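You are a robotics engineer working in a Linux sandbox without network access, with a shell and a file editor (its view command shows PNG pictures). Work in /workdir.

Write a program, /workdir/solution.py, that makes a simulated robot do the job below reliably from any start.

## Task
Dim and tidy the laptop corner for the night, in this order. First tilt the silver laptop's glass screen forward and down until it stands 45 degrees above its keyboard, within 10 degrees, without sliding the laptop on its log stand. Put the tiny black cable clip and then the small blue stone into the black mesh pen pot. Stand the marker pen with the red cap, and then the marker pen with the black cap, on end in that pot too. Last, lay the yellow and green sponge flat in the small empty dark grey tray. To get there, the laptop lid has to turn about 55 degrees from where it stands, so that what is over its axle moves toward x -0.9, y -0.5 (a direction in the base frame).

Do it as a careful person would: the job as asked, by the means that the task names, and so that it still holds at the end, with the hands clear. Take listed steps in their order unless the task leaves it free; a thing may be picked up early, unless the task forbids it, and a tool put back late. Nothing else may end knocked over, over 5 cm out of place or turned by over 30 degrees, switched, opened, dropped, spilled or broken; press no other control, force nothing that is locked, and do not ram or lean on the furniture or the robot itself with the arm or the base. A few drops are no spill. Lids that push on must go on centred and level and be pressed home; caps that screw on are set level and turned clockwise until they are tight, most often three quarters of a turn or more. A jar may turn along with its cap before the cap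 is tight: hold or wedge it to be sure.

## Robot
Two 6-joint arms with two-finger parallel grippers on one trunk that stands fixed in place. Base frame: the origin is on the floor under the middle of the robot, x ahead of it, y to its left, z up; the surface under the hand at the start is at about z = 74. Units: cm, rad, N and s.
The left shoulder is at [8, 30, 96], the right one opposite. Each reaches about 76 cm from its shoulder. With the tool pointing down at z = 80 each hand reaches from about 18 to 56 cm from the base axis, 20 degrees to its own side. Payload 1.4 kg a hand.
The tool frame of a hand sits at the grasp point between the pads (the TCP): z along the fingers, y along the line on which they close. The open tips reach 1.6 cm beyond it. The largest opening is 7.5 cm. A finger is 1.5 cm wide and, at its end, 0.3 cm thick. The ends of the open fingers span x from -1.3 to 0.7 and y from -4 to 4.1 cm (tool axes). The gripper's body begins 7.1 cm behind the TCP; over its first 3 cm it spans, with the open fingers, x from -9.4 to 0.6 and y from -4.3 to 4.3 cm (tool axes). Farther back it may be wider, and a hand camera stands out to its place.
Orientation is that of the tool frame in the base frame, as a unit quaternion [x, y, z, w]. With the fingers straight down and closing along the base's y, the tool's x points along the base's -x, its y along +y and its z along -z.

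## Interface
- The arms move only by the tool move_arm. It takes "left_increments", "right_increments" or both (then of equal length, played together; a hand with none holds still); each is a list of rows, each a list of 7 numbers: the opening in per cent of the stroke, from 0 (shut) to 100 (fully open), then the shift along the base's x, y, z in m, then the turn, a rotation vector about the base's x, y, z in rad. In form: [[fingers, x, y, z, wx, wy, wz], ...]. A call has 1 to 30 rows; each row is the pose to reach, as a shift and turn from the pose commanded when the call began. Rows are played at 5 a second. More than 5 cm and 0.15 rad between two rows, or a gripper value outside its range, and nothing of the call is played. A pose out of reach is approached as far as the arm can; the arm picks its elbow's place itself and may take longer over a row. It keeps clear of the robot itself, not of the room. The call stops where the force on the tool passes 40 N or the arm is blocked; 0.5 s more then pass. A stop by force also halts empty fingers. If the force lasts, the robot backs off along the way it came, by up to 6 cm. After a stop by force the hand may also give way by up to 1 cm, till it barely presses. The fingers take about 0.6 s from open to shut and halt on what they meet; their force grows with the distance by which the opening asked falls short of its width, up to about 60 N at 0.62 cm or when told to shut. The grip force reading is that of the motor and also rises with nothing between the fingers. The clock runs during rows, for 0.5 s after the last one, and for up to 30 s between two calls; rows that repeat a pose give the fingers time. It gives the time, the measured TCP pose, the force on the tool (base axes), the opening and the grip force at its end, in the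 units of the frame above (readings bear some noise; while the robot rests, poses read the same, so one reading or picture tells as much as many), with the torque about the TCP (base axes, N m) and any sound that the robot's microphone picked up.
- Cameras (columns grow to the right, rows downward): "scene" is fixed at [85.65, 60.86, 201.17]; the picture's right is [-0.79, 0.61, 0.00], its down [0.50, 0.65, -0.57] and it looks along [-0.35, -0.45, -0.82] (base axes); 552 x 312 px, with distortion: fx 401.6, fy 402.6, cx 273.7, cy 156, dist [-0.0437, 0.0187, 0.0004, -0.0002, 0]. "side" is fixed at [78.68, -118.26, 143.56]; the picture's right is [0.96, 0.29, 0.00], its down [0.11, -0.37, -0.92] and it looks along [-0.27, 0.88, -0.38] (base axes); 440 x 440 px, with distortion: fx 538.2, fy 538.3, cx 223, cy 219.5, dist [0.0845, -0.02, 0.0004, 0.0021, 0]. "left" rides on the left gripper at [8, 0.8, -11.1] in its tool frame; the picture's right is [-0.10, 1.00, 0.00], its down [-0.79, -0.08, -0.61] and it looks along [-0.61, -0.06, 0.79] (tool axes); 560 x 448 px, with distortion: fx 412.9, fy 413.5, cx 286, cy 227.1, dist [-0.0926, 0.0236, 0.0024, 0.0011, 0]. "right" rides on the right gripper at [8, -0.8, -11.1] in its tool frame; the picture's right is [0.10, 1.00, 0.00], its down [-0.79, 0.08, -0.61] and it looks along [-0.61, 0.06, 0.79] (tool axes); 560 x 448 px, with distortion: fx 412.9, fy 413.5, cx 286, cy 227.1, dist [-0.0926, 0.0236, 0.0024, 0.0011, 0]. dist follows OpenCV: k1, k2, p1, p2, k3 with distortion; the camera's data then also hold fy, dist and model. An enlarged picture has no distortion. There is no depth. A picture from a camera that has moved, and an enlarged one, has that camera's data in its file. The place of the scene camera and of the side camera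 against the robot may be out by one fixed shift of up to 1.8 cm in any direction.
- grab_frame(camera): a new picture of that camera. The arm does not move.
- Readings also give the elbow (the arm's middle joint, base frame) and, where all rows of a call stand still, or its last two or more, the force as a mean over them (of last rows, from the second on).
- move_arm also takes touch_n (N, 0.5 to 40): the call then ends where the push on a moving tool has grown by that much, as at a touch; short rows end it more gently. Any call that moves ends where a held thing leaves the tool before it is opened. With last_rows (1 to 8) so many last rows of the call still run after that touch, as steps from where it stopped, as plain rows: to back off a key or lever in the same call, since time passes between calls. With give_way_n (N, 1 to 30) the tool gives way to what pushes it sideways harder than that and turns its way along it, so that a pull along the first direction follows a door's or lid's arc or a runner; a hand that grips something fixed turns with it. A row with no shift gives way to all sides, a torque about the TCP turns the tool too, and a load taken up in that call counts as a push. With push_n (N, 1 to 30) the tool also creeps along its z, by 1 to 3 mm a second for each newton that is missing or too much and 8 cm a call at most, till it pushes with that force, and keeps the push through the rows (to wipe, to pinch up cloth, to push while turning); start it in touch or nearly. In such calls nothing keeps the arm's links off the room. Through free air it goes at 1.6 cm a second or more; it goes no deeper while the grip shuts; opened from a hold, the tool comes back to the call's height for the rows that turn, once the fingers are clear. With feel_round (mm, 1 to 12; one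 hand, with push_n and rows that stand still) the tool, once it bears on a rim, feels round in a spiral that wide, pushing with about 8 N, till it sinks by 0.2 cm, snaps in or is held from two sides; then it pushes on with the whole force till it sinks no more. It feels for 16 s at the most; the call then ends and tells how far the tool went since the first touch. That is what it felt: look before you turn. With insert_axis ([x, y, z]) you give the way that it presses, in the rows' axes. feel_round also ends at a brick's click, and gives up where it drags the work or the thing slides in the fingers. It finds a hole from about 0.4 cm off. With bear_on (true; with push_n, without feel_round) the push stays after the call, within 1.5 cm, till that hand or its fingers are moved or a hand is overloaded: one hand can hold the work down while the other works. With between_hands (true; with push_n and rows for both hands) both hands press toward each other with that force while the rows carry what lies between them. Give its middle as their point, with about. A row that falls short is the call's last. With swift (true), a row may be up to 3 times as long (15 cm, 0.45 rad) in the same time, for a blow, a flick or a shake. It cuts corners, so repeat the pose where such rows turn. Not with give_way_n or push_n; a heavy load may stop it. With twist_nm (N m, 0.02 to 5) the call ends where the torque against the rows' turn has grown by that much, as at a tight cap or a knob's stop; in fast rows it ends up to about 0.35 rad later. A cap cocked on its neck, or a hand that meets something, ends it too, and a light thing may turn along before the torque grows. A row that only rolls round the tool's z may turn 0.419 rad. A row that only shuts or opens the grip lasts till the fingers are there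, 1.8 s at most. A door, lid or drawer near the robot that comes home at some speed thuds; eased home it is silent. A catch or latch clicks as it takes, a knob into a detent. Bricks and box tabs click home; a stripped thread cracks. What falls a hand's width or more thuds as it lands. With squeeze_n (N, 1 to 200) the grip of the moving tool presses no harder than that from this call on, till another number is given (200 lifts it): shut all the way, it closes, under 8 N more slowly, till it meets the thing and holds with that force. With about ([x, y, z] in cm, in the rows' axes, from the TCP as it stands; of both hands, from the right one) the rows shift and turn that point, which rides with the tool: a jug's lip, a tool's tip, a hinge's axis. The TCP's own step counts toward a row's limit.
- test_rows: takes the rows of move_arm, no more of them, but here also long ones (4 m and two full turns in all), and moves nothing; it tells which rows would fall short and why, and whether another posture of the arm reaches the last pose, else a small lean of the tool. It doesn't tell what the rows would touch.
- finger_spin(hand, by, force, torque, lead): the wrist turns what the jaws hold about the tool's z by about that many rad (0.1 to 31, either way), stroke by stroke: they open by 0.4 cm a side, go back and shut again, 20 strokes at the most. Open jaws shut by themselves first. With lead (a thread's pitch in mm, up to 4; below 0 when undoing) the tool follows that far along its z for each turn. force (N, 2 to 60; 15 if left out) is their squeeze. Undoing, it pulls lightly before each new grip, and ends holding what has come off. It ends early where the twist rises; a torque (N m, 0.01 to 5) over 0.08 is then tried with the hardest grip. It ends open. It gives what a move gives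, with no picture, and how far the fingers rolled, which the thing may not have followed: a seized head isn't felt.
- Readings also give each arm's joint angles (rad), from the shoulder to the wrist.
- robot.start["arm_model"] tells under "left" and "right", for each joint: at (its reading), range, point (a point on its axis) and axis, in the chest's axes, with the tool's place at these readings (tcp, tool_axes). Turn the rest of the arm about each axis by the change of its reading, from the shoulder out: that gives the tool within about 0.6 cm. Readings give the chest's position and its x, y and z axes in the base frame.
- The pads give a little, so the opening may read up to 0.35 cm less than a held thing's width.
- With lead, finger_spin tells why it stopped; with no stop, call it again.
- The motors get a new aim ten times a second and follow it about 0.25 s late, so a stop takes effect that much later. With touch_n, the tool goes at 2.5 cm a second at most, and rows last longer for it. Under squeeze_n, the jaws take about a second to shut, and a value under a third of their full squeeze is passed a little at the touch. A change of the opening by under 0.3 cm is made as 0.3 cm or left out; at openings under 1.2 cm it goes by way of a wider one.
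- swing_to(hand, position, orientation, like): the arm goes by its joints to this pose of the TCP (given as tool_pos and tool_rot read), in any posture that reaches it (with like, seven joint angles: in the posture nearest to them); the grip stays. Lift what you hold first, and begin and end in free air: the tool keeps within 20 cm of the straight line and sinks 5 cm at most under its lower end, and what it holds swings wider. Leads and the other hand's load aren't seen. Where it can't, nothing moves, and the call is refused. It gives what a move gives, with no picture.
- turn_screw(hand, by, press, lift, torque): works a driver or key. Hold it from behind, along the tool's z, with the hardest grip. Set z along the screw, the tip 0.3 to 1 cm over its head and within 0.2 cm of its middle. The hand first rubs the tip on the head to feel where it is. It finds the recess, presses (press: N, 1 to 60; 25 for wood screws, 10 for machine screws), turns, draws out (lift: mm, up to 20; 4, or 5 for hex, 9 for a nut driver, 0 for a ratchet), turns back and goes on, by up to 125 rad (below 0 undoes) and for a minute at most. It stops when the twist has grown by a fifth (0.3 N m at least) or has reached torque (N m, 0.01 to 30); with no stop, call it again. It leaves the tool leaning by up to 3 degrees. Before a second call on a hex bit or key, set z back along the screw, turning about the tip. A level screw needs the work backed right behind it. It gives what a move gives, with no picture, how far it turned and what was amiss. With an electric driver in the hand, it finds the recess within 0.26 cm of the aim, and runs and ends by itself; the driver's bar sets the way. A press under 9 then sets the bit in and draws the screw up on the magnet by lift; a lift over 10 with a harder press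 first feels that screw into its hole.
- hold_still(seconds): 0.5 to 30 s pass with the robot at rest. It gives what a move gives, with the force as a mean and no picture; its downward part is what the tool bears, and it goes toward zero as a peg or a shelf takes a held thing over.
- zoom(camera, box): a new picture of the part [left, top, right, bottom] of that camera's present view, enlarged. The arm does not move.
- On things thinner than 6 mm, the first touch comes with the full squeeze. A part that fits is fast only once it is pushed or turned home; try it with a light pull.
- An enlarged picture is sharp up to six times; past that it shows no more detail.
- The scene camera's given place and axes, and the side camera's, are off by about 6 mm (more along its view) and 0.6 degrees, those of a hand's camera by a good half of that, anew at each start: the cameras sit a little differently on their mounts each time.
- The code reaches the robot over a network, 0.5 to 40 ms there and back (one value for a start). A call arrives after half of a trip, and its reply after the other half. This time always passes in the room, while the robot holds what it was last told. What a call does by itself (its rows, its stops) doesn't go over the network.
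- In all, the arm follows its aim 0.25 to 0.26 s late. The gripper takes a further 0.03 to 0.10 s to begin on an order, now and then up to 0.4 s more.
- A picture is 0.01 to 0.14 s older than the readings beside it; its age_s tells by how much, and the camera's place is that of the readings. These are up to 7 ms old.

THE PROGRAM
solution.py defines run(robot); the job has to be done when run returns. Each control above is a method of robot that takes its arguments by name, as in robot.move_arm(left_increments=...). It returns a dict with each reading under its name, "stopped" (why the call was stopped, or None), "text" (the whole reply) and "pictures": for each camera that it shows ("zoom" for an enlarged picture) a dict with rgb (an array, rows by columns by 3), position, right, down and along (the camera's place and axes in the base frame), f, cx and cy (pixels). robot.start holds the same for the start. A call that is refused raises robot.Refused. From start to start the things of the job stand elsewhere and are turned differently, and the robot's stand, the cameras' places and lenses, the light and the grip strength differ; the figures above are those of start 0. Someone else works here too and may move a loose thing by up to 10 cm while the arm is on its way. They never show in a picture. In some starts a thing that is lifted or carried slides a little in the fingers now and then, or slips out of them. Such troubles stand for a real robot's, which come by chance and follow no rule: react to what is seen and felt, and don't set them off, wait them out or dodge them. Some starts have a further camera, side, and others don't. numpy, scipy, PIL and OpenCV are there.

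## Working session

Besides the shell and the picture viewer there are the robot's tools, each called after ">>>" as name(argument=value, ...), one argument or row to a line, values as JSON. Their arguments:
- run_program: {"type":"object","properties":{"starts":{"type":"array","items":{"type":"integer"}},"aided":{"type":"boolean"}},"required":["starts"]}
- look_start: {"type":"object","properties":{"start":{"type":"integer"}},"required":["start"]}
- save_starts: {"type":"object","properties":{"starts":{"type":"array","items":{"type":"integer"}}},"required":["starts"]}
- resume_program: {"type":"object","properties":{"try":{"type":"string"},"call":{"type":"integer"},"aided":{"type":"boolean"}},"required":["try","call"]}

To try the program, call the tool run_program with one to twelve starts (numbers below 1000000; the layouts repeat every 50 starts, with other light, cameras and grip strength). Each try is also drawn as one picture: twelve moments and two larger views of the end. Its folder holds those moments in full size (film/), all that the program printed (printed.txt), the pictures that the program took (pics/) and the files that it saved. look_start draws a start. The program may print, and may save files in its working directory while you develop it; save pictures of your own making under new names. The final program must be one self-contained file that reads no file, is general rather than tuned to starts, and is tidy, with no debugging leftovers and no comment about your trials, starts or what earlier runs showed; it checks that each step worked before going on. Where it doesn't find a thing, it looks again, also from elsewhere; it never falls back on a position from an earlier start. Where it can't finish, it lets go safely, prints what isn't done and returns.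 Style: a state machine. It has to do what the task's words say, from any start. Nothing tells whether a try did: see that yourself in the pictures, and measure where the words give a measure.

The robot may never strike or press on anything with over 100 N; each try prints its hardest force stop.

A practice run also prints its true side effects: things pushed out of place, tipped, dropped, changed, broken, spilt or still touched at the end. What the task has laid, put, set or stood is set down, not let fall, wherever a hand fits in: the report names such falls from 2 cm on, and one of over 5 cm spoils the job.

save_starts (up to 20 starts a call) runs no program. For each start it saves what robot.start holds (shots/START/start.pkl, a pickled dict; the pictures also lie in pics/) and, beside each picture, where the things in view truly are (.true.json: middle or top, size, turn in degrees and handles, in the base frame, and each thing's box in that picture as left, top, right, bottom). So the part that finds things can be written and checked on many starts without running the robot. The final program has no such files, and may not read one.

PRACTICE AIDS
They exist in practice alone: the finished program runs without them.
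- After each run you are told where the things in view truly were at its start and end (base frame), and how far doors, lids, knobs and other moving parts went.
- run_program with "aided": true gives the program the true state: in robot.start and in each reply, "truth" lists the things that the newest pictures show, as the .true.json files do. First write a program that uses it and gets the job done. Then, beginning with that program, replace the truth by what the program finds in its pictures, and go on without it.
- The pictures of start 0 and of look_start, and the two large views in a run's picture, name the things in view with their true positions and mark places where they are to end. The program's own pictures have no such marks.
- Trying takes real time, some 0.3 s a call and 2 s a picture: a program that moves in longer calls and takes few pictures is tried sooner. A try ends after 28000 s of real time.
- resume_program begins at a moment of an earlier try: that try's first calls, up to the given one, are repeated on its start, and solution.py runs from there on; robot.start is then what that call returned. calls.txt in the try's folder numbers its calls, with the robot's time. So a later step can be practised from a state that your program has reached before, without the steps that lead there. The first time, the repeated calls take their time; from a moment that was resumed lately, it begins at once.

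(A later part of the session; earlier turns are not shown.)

View /workdir/view/a.png

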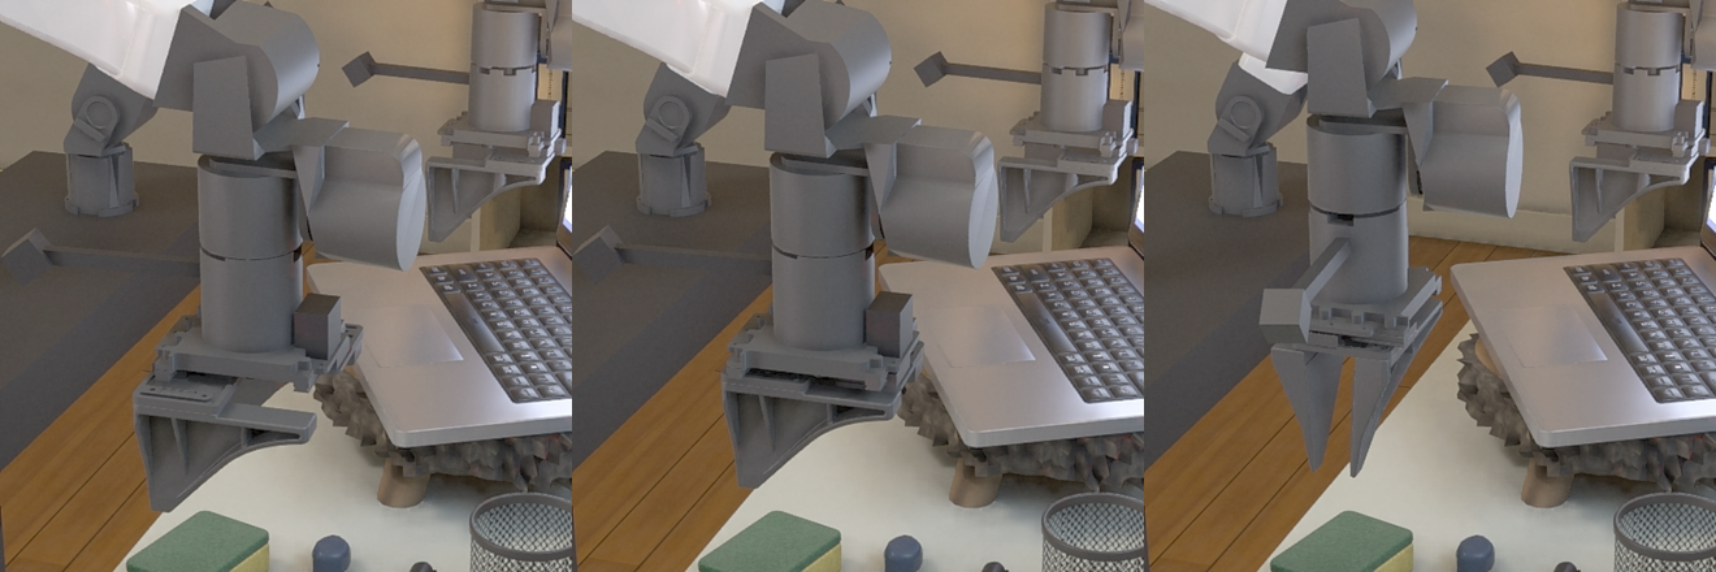

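```bash
cd /workdir
cat > dev/lib.py <<'E'
import numpy as np, cv2, pickle
from scipy.spatial.transform import Rotation as Rot
SH={'left':np.array([6.,30,96]),'right':np.array([6.,-30,96])}
L1,L2,L3,LT,OFF,BEND=26.4,25.22,7.39,16.65,4.36,0.2402
LO=np.array([-2.58,-1.53,0.035,-1.535,-1.535,-2.06]);HI=np.array([2.58,2.05,3.05,1.535,1.535,2.06])
def rx(a): return Rot.from_rotvec([a,0,0]).as_matrix()
def ry(a): return Rot.from_rotvec([0,a,0]).as_matrix()
def rz(a): return Rot.from_rotvec([0,0,a]).as_matrix()
def fk(side,q):
    A=rz(q[0]); p=SH[side]+A@np.array([2,0,0.])
    p=p+A@ry(q[1])@[0,0,L1]+A@ry(q[1]+q[2]-BEND)@[0,0,L2]
    B=A@ry(q[1]+q[2]+q[3]); p=p+B@[0,0,L3]
    R=B@rx(q[4])@rz(q[5])
    return p+R@[OFF,0,LT],R
def ik(side,p,R):
    w=p-R@[OFF,0,LT]-SH[side]
    a=np.arctan2(w[1],w[0]); M=rz(-a)@R
    yaw=-np.arcsin(np.clip(M[1,2],-1,1)); pitch=np.arctan2(M[0,2],M[2,2])%(2*np.pi); roll=np.arctan2(M[1,0],M[1,1])
    h=np.hypot(w[0],w[1])-2-L3*np.sin(pitch); v=w[2]-L3*np.cos(pitch)
    c=(h*h+v*v-L1*L1-L2*L2)/(2*L1*L2)
    if c>1: return None
    e=np.arccos(c); s=np.arctan2(h,v)-np.arctan2(L2*np.sin(e),L1+L2*np.cos(e))
    q=np.array([a,s,e+BEND,pitch-s-e-BEND,yaw,roll])
    return q if np.all(q>LO) and np.all(q<HI) else None
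def joints(side,r):
    j=r[side+'_joint angles']; s=1 if side=='right' else -1
    return np.array([s*j[0],j[1],j[3],j[4],s*(np.pi/2-j[5]),s*j[6]])
def orient(yaw,tilt,roll=0):
    return rz(yaw)@ry(np.pi-tilt)@rz(roll)
class Hand:
    def __init__(s,robot,side):
        s.robot,s.side=robot,side; s.take(robot.start); s.open=100
    def take(s,r):
        s.r=r; s.p=np.array(r[s.side+'_tool_pos']); s.R=Rot.from_quat(r[s.side+'_tool_rot']).as_matrix()
        s.q=joints(s.side,r); s.F=np.array(r[s.side+'_ft_force']); s.w=r[s.side+'_width']
    def play(s,poses,**k):
        for i in range(0,len(poses),30):
            if i==0: p0,R0=s.p,s.R
            else: p0,R0=poses[i-1]
            rows=[[s.open,*((p-p0)/100),*Rot.from_matrix(R@R0.T).as_rotvec()] for p,R in poses[i:i+30]]
            s.take(s.robot.move_arm(**{s.side+'_increments':[[float(x) for x in r] for r in rows]},**k))
            if s.r['stopped']: print('stopped',s.r['stopped']); break
        return s.r
    def line(s,p,R=None,step=3,**k):
        R=s.R if R is None else R; p=np.array(p,float)
        w=Rot.from_matrix(R@s.R.T).as_rotvec()
        n=int(max(np.linalg.norm(p-s.p)/step,np.linalg.norm(w)/0.11))+1
        return s.play([(s.p+(p-s.p)*t,Rot.from_rotvec(w*t).as_matrix()@s.R) for t in np.arange(1,n+1)/n],**k)
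    def go(s,p,R):
        q=ik(s.side,np.array(p,float),R); q0=ik(s.side,s.p,s.R)
        if q0 is None: q0=s.q
        assert q is not None,'no ik'
        pts=[fk(s.side,q0+(q-q0)*t) for t in np.linspace(0,1,21)]
        d=max(max(np.linalg.norm(a[0]-b[0])/3.5,Rot.from_matrix(a[1]@b[1].T).magnitude()/0.12) for a,b in zip(pts,pts[1:]))*20
        n=int(d)+1
        return s.play([fk(s.side,q0+(q-q0)*t) for t in np.arange(1,n+1)/n])
    def grip(s,o,**k):
        s.open=o; return s.play([(s.p,s.R)]*3,**k)
def camR(p): return np.array([p['right'],p['down'],p['along']])
def proj(p,P):
    c=(np.atleast_2d(P)-p['position'])@camR(p).T
    K=np.array([[p['f'],0,p['cx']],[0,p.get('fy',p['f']),p['cy']],[0,0,1]])
    return cv2.projectPoints(c,np.zeros(3),np.zeros(3),K,np.array(p.get('dist',np.zeros(5)),float))[0][:,0]
def zoom_at(robot,cam,P,half):
    p=robot.start['pictures'][cam]; u=proj(p,P)[0]; h=half*p['f']/np.linalg.norm(P-p['position'])
    H,W=p['rgb'].shape[:2]
    return robot.zoom(camera=cam,box=[int(max(u[0]-h,0)),int(max(u[1]-h,0)),int(min(u[0]+h,W)),int(min(u[1]+h,H))])['pictures']['zoom']
E
python3 - <<'E'
import sys; sys.path.insert(0,'/workdir/dev')
from lib import *
for s in (0,2,10):
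  d=pickle.load(open(f'/workdir/shots/{s}/start.pkl','rb'))
  for side in ('left','right'):
    q=joints(side,d); p,R=fk(side,q); print(side,p.round(2),d[side+'_tool_pos'],Rot.from_matrix(R).as_quat().round(3),d[side+'_tool_rot'],(ik(side,p,R)-q).round(4))
q=joints('right',{'right_joint angles':[0.124, 0.286, 0.0, 1.646, 1.222, 1.567, -1.408]}); p,R=fk('right',q); print(p,Rot.from_matrix(R).as_quat(), '[39.76, -30.09, 94.28] [-0.693, 0.721, 0.005, -0.004]')
E
```

```text
left [39.83 30.32 88.58] [39.8, 30.2, 88.59] [-0.001  1.     0.002  0.003] [-0.001, 1.0, -0.002, 0.003] [-0.  0.  0. -0.  0. -0.]
right [ 39.74 -30.3   88.45] [39.74, -30.06, 88.45] [ 0.     1.    -0.003  0.001] [0.0, 1.0, 0.004, 0.001] [ 0. -0.  0. -0. -0.  0.]
left [32.76 53.6  88.73] [32.47, 53.93, 88.81] [-0.     1.    -0.002  0.008] [-0.001, 1.0, 0.008, 0.001] [ 0. -0.  0.  0.  0.  0.]
right [ 39.87 -29.8   88.43] [39.8, -29.93, 88.43] [-0.005  1.     0.002  0.002] [-0.005, 1.0, -0.002, 0.002] [-0.  0.  0.  0.  0. -0.]
left [30.66 30.26 88.46] [30.61, 30.04, 88.48] [-0.     1.     0.003  0.002] [0.0, 1.0, -0.004, 0.002] [-0.  0.  0.  0. -0. -0.]
right [ 39.77 -29.73  88.43] [39.73, -29.98, 88.45] [-0.005  1.     0.004  0.   ] [-0.005, 1.0, -0.004, 0.0] [-0.  0.  0. -0.  0. -0.]
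[ 39.76169568 -30.19126796  94.27043119] [-0.69325193  0.72066613  0.00219451 -0.00610507] [39.76, -30.09, 94.28] [-0.693, 0.721, 0.005, -0.004]
```

```bash
cd /workdir; sed -i 's/s\*(np.pi\/2-j\[5\])/s*(j[5]-np.pi\/2)/' dev/lib.py; python3 - <<'E'
import sys; sys.path.insert(0,'/workdir/dev')
from lib import *
for s in (0,2):
  d=pickle.load(open(f'/workdir/shots/{s}/start.pkl','rb'))
  for side in ('left','right'):
    q=joints(side,d); p,R=fk(side,q); print(side,p.round(2),d[side+'_tool_pos'],Rot.from_matrix(R).as_quat().round(3),d[side+'_tool_rot'])
# where can the camera look down from?
C=np.array([8,-.8,-11.1])
for tilt in (-38,-25,-15,0,15):
    R=orient(0,np.radians(tilt))
    print('tilt',tilt)
    for z in (125,120,115,110,105,100):
        print(z,''.join('#' if ik('right',np.array([x,-30,z])-R@C,R) is not None else '.' for x in range(10,60,2)))
E
cat > solution.py <<'E'
import sys; sys.path.insert(0,'/workdir/dev')
from lib import *
def run(robot):
    h=Hand(robot,'right'); cam=robot.start['pictures']['side']; out=[]
    P=np.array([42,-32,100.])
    v=P+[0,0,4]-cam['position']; v/=np.linalg.norm(v)
    x=np.cross(v,[0,0,-1.]); x/=np.linalg.norm(x); R=np.array([x,v,np.cross(x,v)]).T
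    h.line(h.p+[0,0,8])
    for o,roll in ((25,0),(25,1.5708),(100,1.5708),(25,-1.5708)):
        h.go(P,R@rz(roll)); h.grip(o)
        z=zoom_at(robot,'side',h.p+h.R@[-1,0,-6],13)
        out.append((z,h.p,h.R,h.w)); print(h.p,h.q,ik('right',h.p,h.R))
    pickle.dump(out,open('geo.pkl','wb'))
E
```

```text
left [39.83 30.2  88.57] [39.8, 30.2, 88.59] [-0.001  1.    -0.002  0.003] [-0.001, 1.0, -0.002, 0.003]
right [ 39.74 -30.08  88.45] [39.74, -30.06, 88.45] [-0.     1.     0.003  0.001] [0.0, 1.0, 0.004, 0.001]
left [32.52 53.92 88.79] [32.47, 53.93, 88.81] [-0.001  1.     0.008  0.   ] [-0.001, 1.0, 0.008, 0.001]
right [ 39.87 -29.91  88.43] [39.8, -29.93, 88.43] [-0.005  1.    -0.002  0.002] [-0.005, 1.0, -0.002, 0.002]
tilt -38
125 .........................
120 .........................
115 .........................
110 .........................
105 #########................
100 ############.............
tilt -25
125 .........................
120 .........................
115 .........................
110 ..###....................
105 ###########..............
100 ##############...........
tilt -15
125 .........................
120 .........................
115 .........................
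110 #########................
105 #############............
100 ###############..........
tilt 0
125 .........................
120 .........................
115 .........................
110 #############............
105 ################.........
100 #################........
tilt 15
125 .........................
120 .........................
115 #############............
110 ################.........
105 ##################.......
100 ###################......
```

>>> run_program(
  starts=[7],
)

```text
start 7: the program ran to its end; ended at 18 s after 13 calls; force stops 0; side effects: none; picture: runs/005_start7/film.png
truly, at the start (base frame, cm): laptop lid middle [59.0, 27.9, 95.8], turned to 100.1 degrees (shut 0.0, open 125.0); cable clip middle [37.5, -21.6, 75.1], turned -23.0 degrees; pen pot middle [56.2, -16.1, 78.9], turned 55.0 degrees; blue stone middle [32.2, -4.9, 75.2], turned 150.0 degrees; marker pen middle [31.5, -30.2, 74.9], turned -137.0 degrees; pen pot top [56.2, -16.1, 74.4], turned 55.0 degrees; marker pen middle [43.9, -8.2, 74.9], turned 90.0 degrees; sponge middle [35.6, -12.8, 75.6]; parts tray top [51.0, -30.4, 74.3], turned 101.0 degrees; laptop function key middle [40.8, 30.1, 84.2], slid to -0.0 (shut 0.0, open 0.2); laptop control key middle [39.7, 32.0, 84.2], slid to -0.0 (shut 0.0, open 0.2); laptop alt key middle [41.9, 28.2, 84.2], slid to -0.0 (shut 0.0, open 0.2); laptop shift key middle [42.1, 32.1, 84.2], slid to -0.0 (shut 0.0, open 0.2); laptop z key middle [43.8, 29.3, 84.2], slid to -0.0 (shut 0.0, open 0.2); laptop a key middle [44.6, 32.3, 84.2], slid to -0.0 (shut 0.0, open 0.2); laptop caps key middle [43.5, 34.2, 84.2], slid to -0.0 (shut 0.0, open 0.2)
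truly, at the end (base frame, cm): laptop lid middle [59.0, 27.9, 95.8], turned to 100.1 degrees (shut 0.0, open 125.0); cable clip middle [37.5, -21.6, 75.1], turned -23.0 degrees; pen pot middle [56.2, -16.1, 78.9], turned 55.0 degrees; blue stone middle [32.2, -4.9, 75.2], turned 150.0 degrees; marker pen middle [31.5, -30.2, 74.9], turned -137.0 degrees; pen pot top [56.2, -16.1, 74.4], turned 55.0 degrees; marker pen middle [43.9, -8.2, 74.9], turned 90.0 degrees; sponge middle [35.6, -12.8, 75.6]; parts tray top [51.0, -30.4, 74.3], turned 101.0 degrees; laptop function key middle [40.8, 30.1, 84.2], slid to -0.0 (shut 0.0, open 0.2); laptop control key middle [39.7, 32.0, 84.2], slid to -0.0 (shut 0.0, open 0.2); laptop alt key middle [41.9, 28.2, 84.2], slid to -0.0 (shut 0.0, open 0.2); laptop shift key middle [42.1, 32.1, 84.2], slid to -0.0 (shut 0.0, open 0.2); laptop z key middle [43.8, 29.3, 84.2], slid to -0.0 (shut 0.0, open 0.2); laptop a key middle [44.6, 32.3, 84.2], slid to -0.0 (shut 0.0, open 0.2); laptop caps key middle [43.5, 34.2, 84.2], slid to -0.0 (shut 0.0, open 0.2)
truly, parts that move: laptop lid turns from 0 (shut) to 125 (open) degrees: 100.1 at the start, 100.1 to 100.1 on the way, 100.1 at the end; laptop function key slides from 0 (shut) to 2 (open) mm: -0 at the start, -0 to -0 on the way, -0 at the end; laptop control key slides from 0 (shut) to 2 (open) mm: -0 at the start, -0 to -0 on the way, -0 at the end; laptop alt key slides from 0 (shut) to 2 (open) mm: -0 at the start, -0 to -0 on the way, -0 at the end; laptop shift key slides from 0 (shut) to 2 (open) mm: -0 at the start, -0 to -0 on the way, -0 at the end; laptop z key slides from 0 (shut) to 2 (open) mm: -0 at the start, -0 to -0 on the way, -0 at the end; laptop a key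 slides from 0 (shut) to 2 (open) mm: -0 at the start, -0 to -0 on the way, -0 at the end; laptop caps key slides from 0 (shut) to 2 (open) mm: -0 at the start, -0 to -0 on the way, -0 at the end
[ 42.12 -31.96 100.31] [ 0.091       0.422       1.239       1.389       0.22120367 -0.367     ] [ 0.08994001  0.42027011  1.2407363   1.38848184  0.22219496 -0.36729525]
[ 42.15 -31.8  100.21] [-0.049       0.335       1.323       1.372       0.22820367  1.058     ] [-0.04785944  0.33579283  1.32239309  1.37291279  0.22826391  1.05730168]
[ 41.89 -32.13  99.97] [-0.063       0.312       1.361       1.344       0.21620367  1.056     ] [-0.06263008  0.31185075  1.36436657  1.34283078  0.21708432  1.05637542]
[ 42.01 -32.16 100.18] [ 0.164       0.208       1.571       1.304       0.23520367 -1.848     ] [ 0.1632671   0.20938359  1.56823169  1.30634719  0.23682264 -1.84662507]
```

```bash
cd /workdir; ls runs/005_start7; python3 - <<'E'
import sys; sys.path.insert(0,'/workdir/dev')
from lib import *
out=pickle.load(open('runs/005_start7/geo.pkl','rb'))
ims=[]
for k,(z,p,R,w) in enumerate(out[:3]):
    # rectify to tool plane
    S=28
    a,b=np.meshgrid(np.arange(-11,11,1/S),np.arange(-15,5,1/S))
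    ax=R[:,0] if k==0 else R[:,1]
    P=p+a.reshape(-1,1)*ax+b.reshape(-1,1)*R[:,2]
    u=proj(z,P).reshape(*a.shape,2).astype('float32')
    im=cv2.remap(z['rgb'][:,:,::-1].copy(),u[...,0],u[...,1],cv2.INTER_CUBIC)
    im=((im/255)**0.5*255).astype('uint8')
    for i in range(-11,11):
        for j in range(-15,5):
            cv2.circle(im,((i+11)*S,(j+15)*S),2 if (i%5==0 and j%5==0) else 1,(0,0,255) if (i==0 or j==0) else (0,255,255),-1)
    ims.append(im)
cv2.imwrite('view/a.png',np.hstack(ims))
E
```

```text
calls.txt
film
film.png
geo.pkl
pics
printed.txt
solution.py
```

View /workdir/view/a.png

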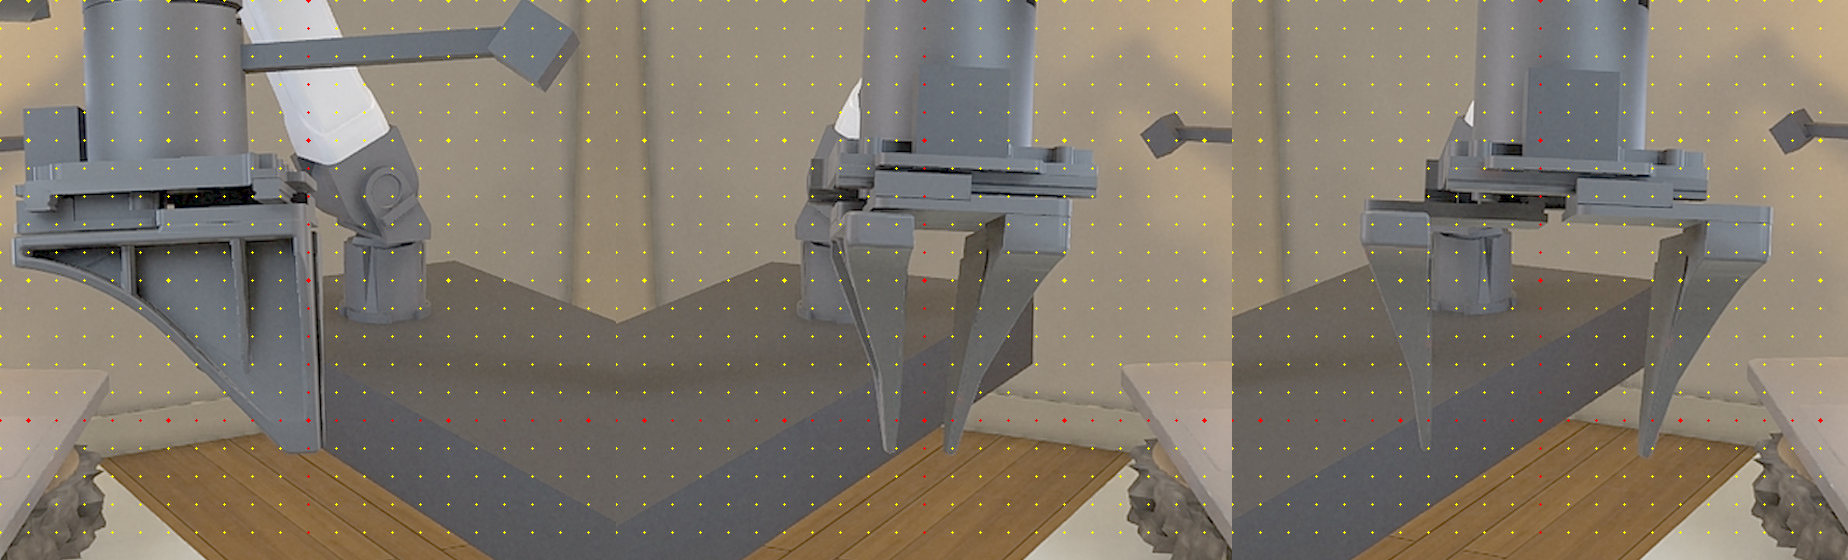

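```bash
cd /workdir
cat > solution.py <<'E'
import sys; sys.path.insert(0,'/workdir/dev')
from lib import *
def run(robot):
    h=Hand(robot,'right'); out=[]
    rng=np.random.default_rng(5)
    C=np.array([8,-.8,-11.1]); AL=np.array([-0.61,0.06,0.79])
    h.line(h.p+[0,0,6])
    n=0
    while n<30:
        yaw=rng.uniform(-.3,.9); tilt=rng.uniform(-.45,.5); roll=rng.uniform(-1.7,1.7)
        R=orient(yaw,tilt,roll); p=np.array([rng.uniform(22,52),rng.uniform(-45,-8),rng.uniform(92,104)])
        q=ik('right',p,R)
        if q is None or np.any(q<LO+.1) or np.any(q>HI-.1) or q[2]<.5: continue
        c=p+R@C; v=R@np.array([-.5,.05,.86]); t=c+v*(74-c[2])/v[2]
        if not(38<t[0]<50 and -28<t[1]<-14): continue
        h.go(p,R); r=robot.grab_frame(camera='right'); n+=1
        out.append(dict(pic=r['pictures']['right'],truth=r['truth'],r={k:v for k,v in h.r.items() if k not in('pictures','truth','text')}))
    pickle.dump(out,open('poses.pkl','wb'))
E
```

```text
(no output)
```

>>> run_program(
  starts=[5,16,38],
  aided=true,
)

```text
start 5: the program ran to its end; ended at 75 s after 61 calls; force stops 0; side effects: none; picture: runs/006_start5/film.png
truly, at the start (base frame, cm): laptop lid middle [59.0, 27.9, 95.8], turned to 100.1 degrees (shut 0.0, open 125.0); cable clip middle [28.3, -19.7, 75.1], turned 159.0 degrees; pen pot middle [57.0, -7.0, 78.9], turned -90.0 degrees; blue stone middle [40.1, -2.8, 75.2], turned 6.0 degrees; marker pen middle [40.3, -27.2, 74.9], turned -60.0 degrees; pen pot top [57.0, -7.0, 74.4], turned -90.0 degrees; marker pen middle [46.0, -10.0, 74.9], turned -90.0 degrees; sponge middle [37.1, -13.8, 75.6]; parts tray top [54.5, -27.8, 74.3], turned 5.0 degrees; laptop function key middle [40.8, 30.1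, 84.2], slid to -0.0 (shut 0.0, open 0.2); laptop control key middle [39.7, 32.0, 84.2], slid to -0.0 (shut 0.0, open 0.2); laptop shift key middle [42.1, 32.1, 84.2], slid to -0.0 (shut 0.0, open 0.2); laptop alt key middle [41.9, 28.2, 84.2], slid to -0.0 (shut 0.0, open 0.2); laptop z key middle [43.8, 29.3, 84.2], slid to -0.0 (shut 0.0, open 0.2); laptop a key middle [44.6, 32.3, 84.2], slid to -0.0 (shut 0.0, open 0.2); laptop caps key middle [43.5, 34.2, 84.2], slid to -0.0 (shut 0.0, open 0.2)
truly, at the end (base frame, cm): laptop lid middle [59.0, 27.9, 95.8], turned to 100.1 degrees (shut 0.0, open 125.0); cable clip middle [28.3, -19.7, 75.1], turned 159.0 degrees; pen pot middle [57.0, -7.0, 78.9], turned -90.0 degrees; blue stone middle [40.1, -2.8, 75.2], turned 6.0 degrees; marker pen middle [40.3, -27.2, 74.9], turned -60.0 degrees; pen pot top [57.0, -7.0, 74.4], turned -90.0 degrees; marker pen middle [46.0, -10.0, 74.9], turned -90.0 degrees; sponge middle [37.1, -13.8, 75.6]; parts tray top [54.5, -27.8, 74.3], turned 5.0 degrees; laptop function key middle [40.8, 30.1, 84.2], slid to -0.0 (shut 0.0, open 0.2); laptop control key middle [39.7, 32.0, 84.2], slid to -0.0 (shut 0.0, open 0.2); laptop alt key middle [41.9, 28.2, 84.2], slid to -0.0 (shut 0.0, open 0.2); laptop shift key middle [42.1, 32.1, 84.2], slid to -0.0 (shut 0.0, open 0.2); laptop z key middle [43.8, 29.3, 84.2], slid to -0.0 (shut 0.0, open 0.2); laptop a key middle [44.6, 32.3, 84.2], slid to -0.0 (shut 0.0, open 0.2); laptop caps key middle [43.5, 34.2, 84.2], slid to -0.0 (shut 0.0, open 0.2)
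truly, parts that move: laptop lid turns from 0 (shut) to 125 (open) degrees: 100.1 at the start, 100.1 to 100.1 on the way, 100.1 at the end; laptop function key slides from 0 (shut) to 2 (open) mm: -0 at the start, -0 to -0 on the way, -0 at the end; laptop control key slides from 0 (shut) to 2 (open) mm: -0 at the start, -0 to -0 on the way, -0 at the end; laptop shift key slides from 0 (shut) to 2 (open) mm: -0 at the start, -0 to -0 on the way, -0 at the end; laptop alt key slides from 0 (shut) to 2 (open) mm: -0 at the start, -0 to -0 on the way, -0 at the end; laptop z key slides from 0 (shut) to 2 (open) mm: -0 at the start, -0 to -0 on the way, -0 at the end; laptop a key slides from 0 (shut) to 2 (open) mm: -0 at the start, -0 to -0 on the way, -0 at the end; laptop caps key slides from 0 (shut) to 2 (open) mm: -0 at the start, -0 to -0 on the way, -0 at the end

start 16: the program ran to its end; ended at 74 s after 61 calls; force stops 0; side effects: none; picture: runs/006_start16/film.png
truly, at the start (base frame, cm): laptop lid middle [59.0, 27.9, 95.8], turned to 100.1 degrees (shut 0.0, open 125.0); cable clip middle [39.6, -15.0, 75.1], turned 16.0 degrees; pen pot middle [55.8, -9.2, 78.9], turned -105.0 degrees; blue stone middle [40.2, -4.2, 75.2], turned 52.0 degrees; marker pen middle [35.0, -33.0, 74.9], turned -168.0 degrees; pen pot top [55.8, -9.2, 74.4], turned -105.0 degrees; marker pen middle [48.9, -22.6, 74.9], turned 91.0 degrees; sponge middle [29.9, -8.8, 75.6]; parts tray top [56.0, -22.0, 74.3], turned -90.0 degrees; laptop function key middle [40.8, 30.1, 84.2], slid to -0.0 (shut 0.0, open 0.2); laptop control key middle [39.7, 32.0, 84.2], slid to -0.0 (shut 0.0, open 0.2); laptop alt key middle [41.9, 28.2, 84.2], slid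 to -0.0 (shut 0.0, open 0.2); laptop shift key middle [42.1, 32.1, 84.2], slid to -0.0 (shut 0.0, open 0.2); laptop z key middle [43.8, 29.3, 84.2], slid to -0.0 (shut 0.0, open 0.2); laptop a key middle [44.6, 32.3, 84.2], slid to -0.0 (shut 0.0, open 0.2); laptop caps key middle [43.5, 34.2, 84.2], slid to -0.0 (shut 0.0, open 0.2)
truly, at the end (base frame, cm): laptop lid middle [59.0, 27.9, 95.8], turned to 100.1 degrees (shut 0.0, open 125.0); cable clip middle [39.6, -15.0, 75.1], turned 16.0 degrees; pen pot middle [55.8, -9.2, 78.9], turned -105.0 degrees; blue stone middle [40.2, -4.2, 75.2], turned 52.0 degrees; marker pen middle [35.0, -33.0, 74.9], turned -168.0 degrees; pen pot top [55.8, -9.2, 74.4], turned -105.0 degrees; marker pen middle [48.9, -22.6, 74.9], turned 91.0 degrees; sponge middle [29.9, -8.8, 75.6]; parts tray top [56.0, -22.0, 74.3], turned -90.0 degrees; laptop function key middle [40.8, 30.1, 84.2], slid to -0.0 (shut 0.0, open 0.2); laptop control key middle [39.7, 32.0, 84.2], slid to -0.0 (shut 0.0, open 0.2); laptop alt key middle [41.9, 28.2, 84.2], slid to -0.0 (shut 0.0, open 0.2); laptop shift key middle [42.1, 32.1, 84.2], slid to -0.0 (shut 0.0, open 0.2); laptop z key middle [43.8, 29.3, 84.2], slid to -0.0 (shut 0.0, open 0.2); laptop a key middle [44.6, 32.3, 84.2], slid to -0.0 (shut 0.0, open 0.2); laptop caps key middle [43.5, 34.2, 84.2], slid to -0.0 (shut 0.0, open 0.2)
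truly, parts that move: laptop lid turns from 0 (shut) to 125 (open) degrees: 100.1 at the start, 100.1 to 100.1 on the way, 100.1 at the end; laptop function key slides from 0 (shut) to 2 (open) mm: -0 at the start, -0 to -0 on the way, -0 at the end; laptop control key slides from 0 (shut) to 2 (open) mm: -0 at the start, -0 to -0 on the way, -0 at the end; laptop alt key slides from 0 (shut) to 2 (open) mm: -0 at the start, -0 to -0 on the way, -0 at the end; laptop shift key slides from 0 (shut) to 2 (open) mm: -0 at the start, -0 to -0 on the way, -0 at the end; laptop z key slides from 0 (shut) to 2 (open) mm: -0 at the start, -0 to -0 on the way, -0 at the end; laptop a key slides from 0 (shut) to 2 (open) mm: -0 at the start, -0 to -0 on the way, -0 at the end; laptop caps key slides from 0 (shut) to 2 (open) mm: -0 at the start, -0 to -0 on the way, -0 at the end

start 38: the program ran to its end; ended at 74 s after 61 calls; force stops 0; side effects: none; picture: runs/006_start38/film.png
truly, at the start (base frame, cm): laptop lid middle [64.0, 27.9, 95.8], turned to 100.1 degrees (shut 0.0, open 125.0); cable clip middle [40.1, -23.3, 75.1], turned -66.0 degrees; pen pot middle [62.0, -7.0, 78.9], turned -90.0 degrees; blue stone middle [35.7, -3.6, 75.2], turned -26.0 degrees; marker pen middle [36.5, -32.7, 74.9], turned -43.0 degrees; pen pot top [62.0, -7.0, 74.4], turned -90.0 degrees; marker pen middle [51.3, -17.8, 74.9], turned -66.0 degrees; sponge middle [37.0, -12.9, 75.6]; parts tray top [61.8, -25.3, 74.3], turned 96.0 degrees; laptop control key middle [44.7, 32.0, 84.2], slid to -0.0 (shut 0.0, open 0.2); laptop function key middle [45.8, 30.1, 84.2], slid to -0.0 (shut 0.0, open 0.2); laptop alt key middle [46.9, 28.2, 84.2], slid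 to -0.0 (shut 0.0, open 0.2); laptop shift key middle [47.1, 32.1, 84.2], slid to -0.0 (shut 0.0, open 0.2); laptop z key middle [48.8, 29.3, 84.2], slid to -0.0 (shut 0.0, open 0.2); laptop caps key middle [48.5, 34.2, 84.2], slid to -0.0 (shut 0.0, open 0.2); laptop a key middle [49.6, 32.3, 84.2], slid to -0.0 (shut 0.0, open 0.2)
truly, at the end (base frame, cm): laptop lid middle [64.0, 27.9, 95.8], turned to 100.1 degrees (shut 0.0, open 125.0); cable clip middle [40.1, -23.3, 75.1], turned -66.0 degrees; pen pot middle [62.0, -7.0, 78.9], turned -90.0 degrees; blue stone middle [35.7, -3.6, 75.2], turned -26.0 degrees; marker pen middle [36.5, -32.7, 74.9], turned -43.0 degrees; pen pot top [62.0, -7.0, 74.4], turned -90.0 degrees; marker pen middle [51.3, -17.8, 74.9], turned -66.0 degrees; sponge middle [37.0, -12.9, 75.6]; parts tray top [61.8, -25.3, 74.3], turned 96.0 degrees; laptop control key middle [44.7, 32.0, 84.2], slid to -0.0 (shut 0.0, open 0.2); laptop function key middle [45.8, 30.1, 84.2], slid to -0.0 (shut 0.0, open 0.2); laptop alt key middle [46.9, 28.2, 84.2], slid to -0.0 (shut 0.0, open 0.2); laptop shift key middle [47.1, 32.1, 84.2], slid to -0.0 (shut 0.0, open 0.2); laptop z key middle [48.8, 29.3, 84.2], slid to -0.0 (shut 0.0, open 0.2); laptop caps key middle [48.5, 34.2, 84.2], slid to -0.0 (shut 0.0, open 0.2); laptop a key middle [49.6, 32.3, 84.2], slid to -0.0 (shut 0.0, open 0.2)
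truly, parts that move: laptop lid turns from 0 (shut) to 125 (open) degrees: 100.1 at the start, 100.1 to 100.1 on the way, 100.1 at the end; laptop control key slides from 0 (shut) to 2 (open) mm: -0 at the start, -0 to -0 on the way, -0 at the end; laptop function key slides from 0 (shut) to 2 (open) mm: -0 at the start, -0 to -0 on the way, -0 at the end; laptop alt key slides from 0 (shut) to 2 (open) mm: -0 at the start, -0 to -0 on the way, -0 at the end; laptop shift key slides from 0 (shut) to 2 (open) mm: -0 at the start, -0 to -0 on the way, -0 at the end; laptop z key slides from 0 (shut) to 2 (open) mm: -0 at the start, -0 to -0 on the way, -0 at the end; laptop caps key slides from 0 (shut) to 2 (open) mm: -0 at the start, -0 to -0 on the way, -0 at the end; laptop a key slides from 0 (shut) to 2 (open) mm: -0 at the start, -0 to -0 on the way, -0 at the end
```

```bash
cd /workdir; python3 - <<'E'
import sys; sys.path.insert(0,'/workdir/dev')
from lib import *
out=pickle.load(open('runs/006_start5/poses.pkl','rb'))
ims=[]
for k,o in enumerate(out[:9]):
    im=o['pic']['rgb'][:,:,::-1].copy()
    for t in o['truth']:
        if 'box' in t:
            b=t['box']; cv2.rectangle(im,b[:2],b[2:],(255,0,255),1)
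        c=t.get('centre',t.get('top'))
        u=proj(o['pic'],np.array(c))[0]
        if abs(u).max()<1000: cv2.circle(im,tuple(int(x) for x in u),3,(0,255,255),-1)
    ims.append(im)
cv2.imwrite('view/a.png',np.vstack([np.hstack(ims[i:i+3]) for i in (0,3,6)]))
E
```

```text
(no output)
```

View /workdir/view/a.png

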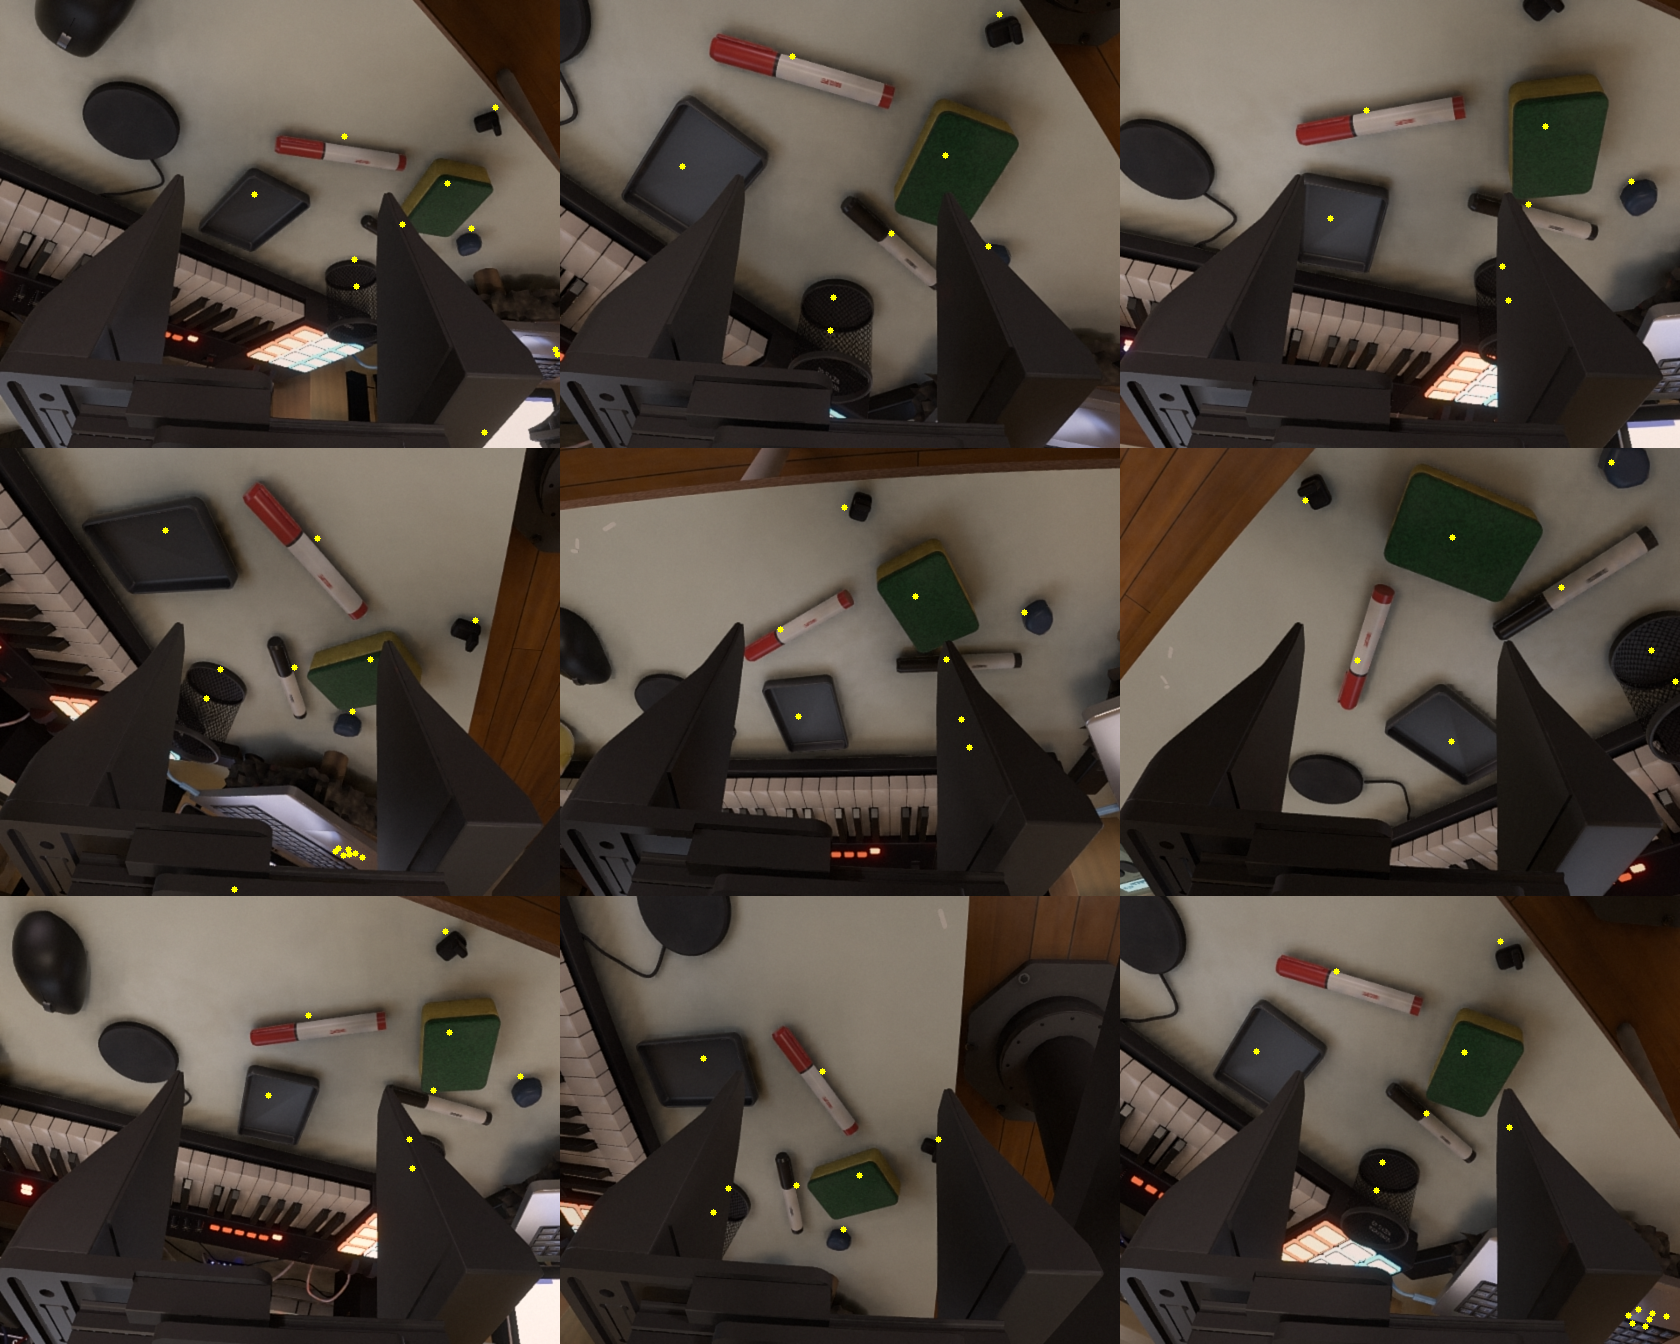

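```bash
cd /workdir; cat > dev/e1.py <<'E'
import sys; sys.path.insert(0,'/workdir/dev')
from lib import *
import json
def desk_ratio(rgb):
    im=cv2.GaussianBlur(rgb.astype(np.float32),(0,0),1.0)
    top=im[:200:4,::4].reshape(-1,3); v=top.mean(1)
    sel=top[v>0.8*np.percentile(v,80)]
    return im/np.median(sel,0), np.median(sel,0)
ims=[]
for s in range(40):
    d=pickle.load(open(f'shots/{s}/start.pkl','rb')); rgb=d['pictures']['right']['rgb']
    r,m=desk_ratio(rgb)
    v=r.mean(2); R,G,B=r[...,0],r[...,1],r[...,2]
    def med(mask): return np.median(r[mask],0).round(2).tolist() if mask.sum()>150 else None
    red=(R>1.8*G)&(R>0.4); red[300:]=0
    green=(G>1.35*R)&(G>1.3*B)
    yel=(G>1.6*B)&(R>G*.9)&(R<1.4*G)&(R>.35); yel[250:]=0
    blue=(B>1.45*R)&(v<.5); blue[260:]=0
    print(s,m.round(),'red',med(red),'green',med(green),'yel',med(yel),'blue',med(blue),'finger',r[300:320,140:150].mean((0,1)).round(2))
E
python3 dev/e1.py | sed 's/np.float32//g; s/0\.\([0-9][0-9]\)[0-9]*/.\1/g' | head -40
```

```text
0 [138. 138. 129.] red [.79, .33, .33] green [.18, .31, .20] yel [.56, .49, .25] blue None finger [.14 .13 .12]
1 [129. 132. 124.] red [.75, .27, .25] green [.18, .31, .20] yel [.55, 0.5, .25] blue None finger [.15 .14 .13]
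2 [148. 142. 130.] red [.62, .21, .20] green None yel None blue None finger [.18 .16 .16]
3 [151. 148. 139.] red [.80, .27, .27] green [.18, .31, .21] yel [.52, .46, .23] blue None finger [.16 .14 .14]
4 [131. 131. 122.] red [.87, .34, .34] green None yel None blue None finger [.17 .16 .15]
5 [131. 123. 111.] red [.81, .28, .28] green [.20, .33, .21] yel [.56, .49, .25] blue None finger [.15 .11 .09]
6 [150. 150. 139.] red [.81, .31, .31] green [.20, .33, .23] yel None blue None finger [.17 .15 .14]
7 [145. 147. 139.] red [.69, .25, .25] green [.25, .37, .27] yel [.62, .55, .30] blue None finger [.17 .17 .16]
8 [149. 143. 132.] red [.67, .25, .23] green None yel None blue None finger [.19 .15 .14]
9 [147. 145. 134.] red [.75, .28, .28] green [.18, .31, .20] yel [.51, .44, .21] blue None finger [.15 .14 .13]
10 [151. 143. 136.] red [.81, .30, .30] green [.15, .28, .17] yel [.51, .46, .25] blue None finger [.21 .16 .15]
11 [159. 139. 120.] red [.89, .34, .36] green [.28, .43, .30] yel [.67, .62, .36] blue None finger [.18 .14 .12]
12 [141. 142. 133.] red [.74, .28, .28] green [.18, .33, .21] yel [.74, .62, .36] blue [.23, .27, .36] finger [.15 .15 .15]
13 [133. 133. 124.] red [.81, .28, .30] green [.23, .38, .27] yel [.60, 0.5, .25] blue None finger [.14 .13 .12]
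14 [136. 135. 125.] red [.80, .27, .27] green [.25, .37, .28] yel [.56, .49, .23] blue None finger [.17 .17 .16]
15 [164. 161. 149.] red [.75, .27, .25] green [.20, .34, .23] yel [.62, .52, .28] blue [.15, .20, .25] finger [.18 .17 .17]
16 [125. 122. 113.] red [.81, .31, .31] green None yel None blue None finger [.19 .15 .14]
17 [125. 121. 109.] red [.77, .30, .31] green None yel [.61, .55, .28] blue None finger [.15 .13 .12]
18 [146. 143. 132.] red [.76, .25, .23] green [.17, .30, .18] yel [.56, 0.5, .27] blue None finger [.44 0.4  .36]
19 [129. 126. 118.] red [.63, .21, .20] green None yel None blue None finger [.19 .18 .17]
20 [159. 158. 150.] red [.81, .31, .31] green [.18, .31, .20] yel [.56, .49, .25] blue None finger [.17 .15 .14]
21 [140. 140. 135.] red [.76, .28, .28] green None yel None blue None finger [.16 .13 .12]
22 [139. 135. 125.] red [.82, .31, .31] green [.25, .37, .27] yel [.70, .64, .36] blue None finger [.18 .13 .11]
23 [127. 124. 113.] red [.66, .25, .25] green None yel None blue None finger [.17 .14 .13]
24 [144. 147. 139.] red [.75, .31, .31] green [.14, .25, .17] yel [.54, .49, .27] blue None finger [.18 .14 .14]
25 [147. 147. 137.] red [.81, .25, .25] green None yel None blue None finger [.21 .18 .17]
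26 [132. 133. 121.] red [.81, .30, .31] green [.20, .34, .23] yel [.60, .52, .27] blue None finger [.18 .17 .18]
27 [142. 141. 131.] red [.63, .23, .23] green [.18, .31, .21] yel [.52, .46, .23] blue None finger [.15 .14 .13]
28 [127. 120. 107.] red [.62, .20, .17] green None yel None blue None finger [.18 .16 .15]
29 [130. 131. 123.] red [.75, .25, .25] green [.25, .37, .27] yel [.58, .52, .28] blue None finger [.16 .15 .16]
30 [129. 123. 112.] red [.79, .28, .28] green [.17, .31, .20] yel [0.5, .43, .20] blue None finger [.16 .14 .14]
31 [143. 145. 138.] red [.66, .27, .25] green None yel None blue None finger [.16 .15 .15]
32 [135. 129. 118.] red [.79, .31, .30] green None yel None blue None finger [0.2  .16 .14]
33 [118. 118. 108.] red [.60, .20, .20] green [.20, .34, .23] yel [.44, .38, .18] blue None finger [.15 .13 .13]
34 [126. 129. 121.] red [.68, .23, .21] green [.20, .34, .23] yel [.60, .52, .27] blue None finger [.16 .14 .12]
35 [141. 140. 128.] red None green [.18, .31, .21] yel [.81, .70, .40] blue None finger [.18 .16 .16]
36 [137. 136. 129.] red [.82, .28, .30] green None yel None blue [.23, .25, .36] finger [.15 .13 .13]
37 [130. 136. 131.] red [.77, .28, .28] green None yel None blue None finger [.17 .15 .15]
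38 [129. 128. 118.] red [.85, .27, .27] green [.23, .36, .25] yel [.60, .54, .28] blue None finger [.16 .13 .12]
39 [133. 131. 120.] red [.82, .27, .28] green [.18, .31, .21] yel [.46, .38, .18] blue None finger [.14 .13 .13]
```

```bash
cd /workdir; cat > solution.py <<'E'
import sys; sys.path.insert(0,'/workdir/dev')
from lib import *
def run(robot):
    h=Hand(robot,'right'); out=[]
    T={}
    for t in robot.start['truth']:
        if 'size' in t and 'centre' in t or t['name'] in('sponge',): T.setdefault(t['name'],t['centre'])
        if t['name']=='parts tray' and 'top' in t: T[t['name']]=t['top']
    h.line(h.p+[0,0,8])
    for n,half in (('cable clip',3),('blue stone',3),('pen pot',7),('parts tray',8)):
        out.append(zoom_at(robot,'side',np.array(T[n]),half+3))
    for n,tilt,roll,dz in (('cable clip',0,0,6),('blue stone',0,0,6),('marker pen',0,0,6),('parts tray',.3,0,10),('pen pot',.6,0,10),('pen pot',.5,0,16),('pen pot',.5,1.4,12),('pen pot',1.0,0,17)):
        P=np.array(T[n]); yaw=np.arctan2(P[1]+30,P[0]-6); R=orient(yaw,tilt,roll)
        p=P+[0,0,dz]
        for k in range(20):
            if ik('right',p,R) is not None and ik('right',p+[0,0,2],R) is not None: break
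            p-=rz(yaw)[:,0]
        h.line([h.p[0]-3,h.p[1],max(h.p[2],90)]); h.go([p[0]-3,p[1],max(p[2],90)],R); h.line(p,R)
        out.append(robot.grab_frame(camera='right')['pictures']['right'])
    pickle.dump(out,open('close.pkl','wb'))
E
```

```text
(no output)
```

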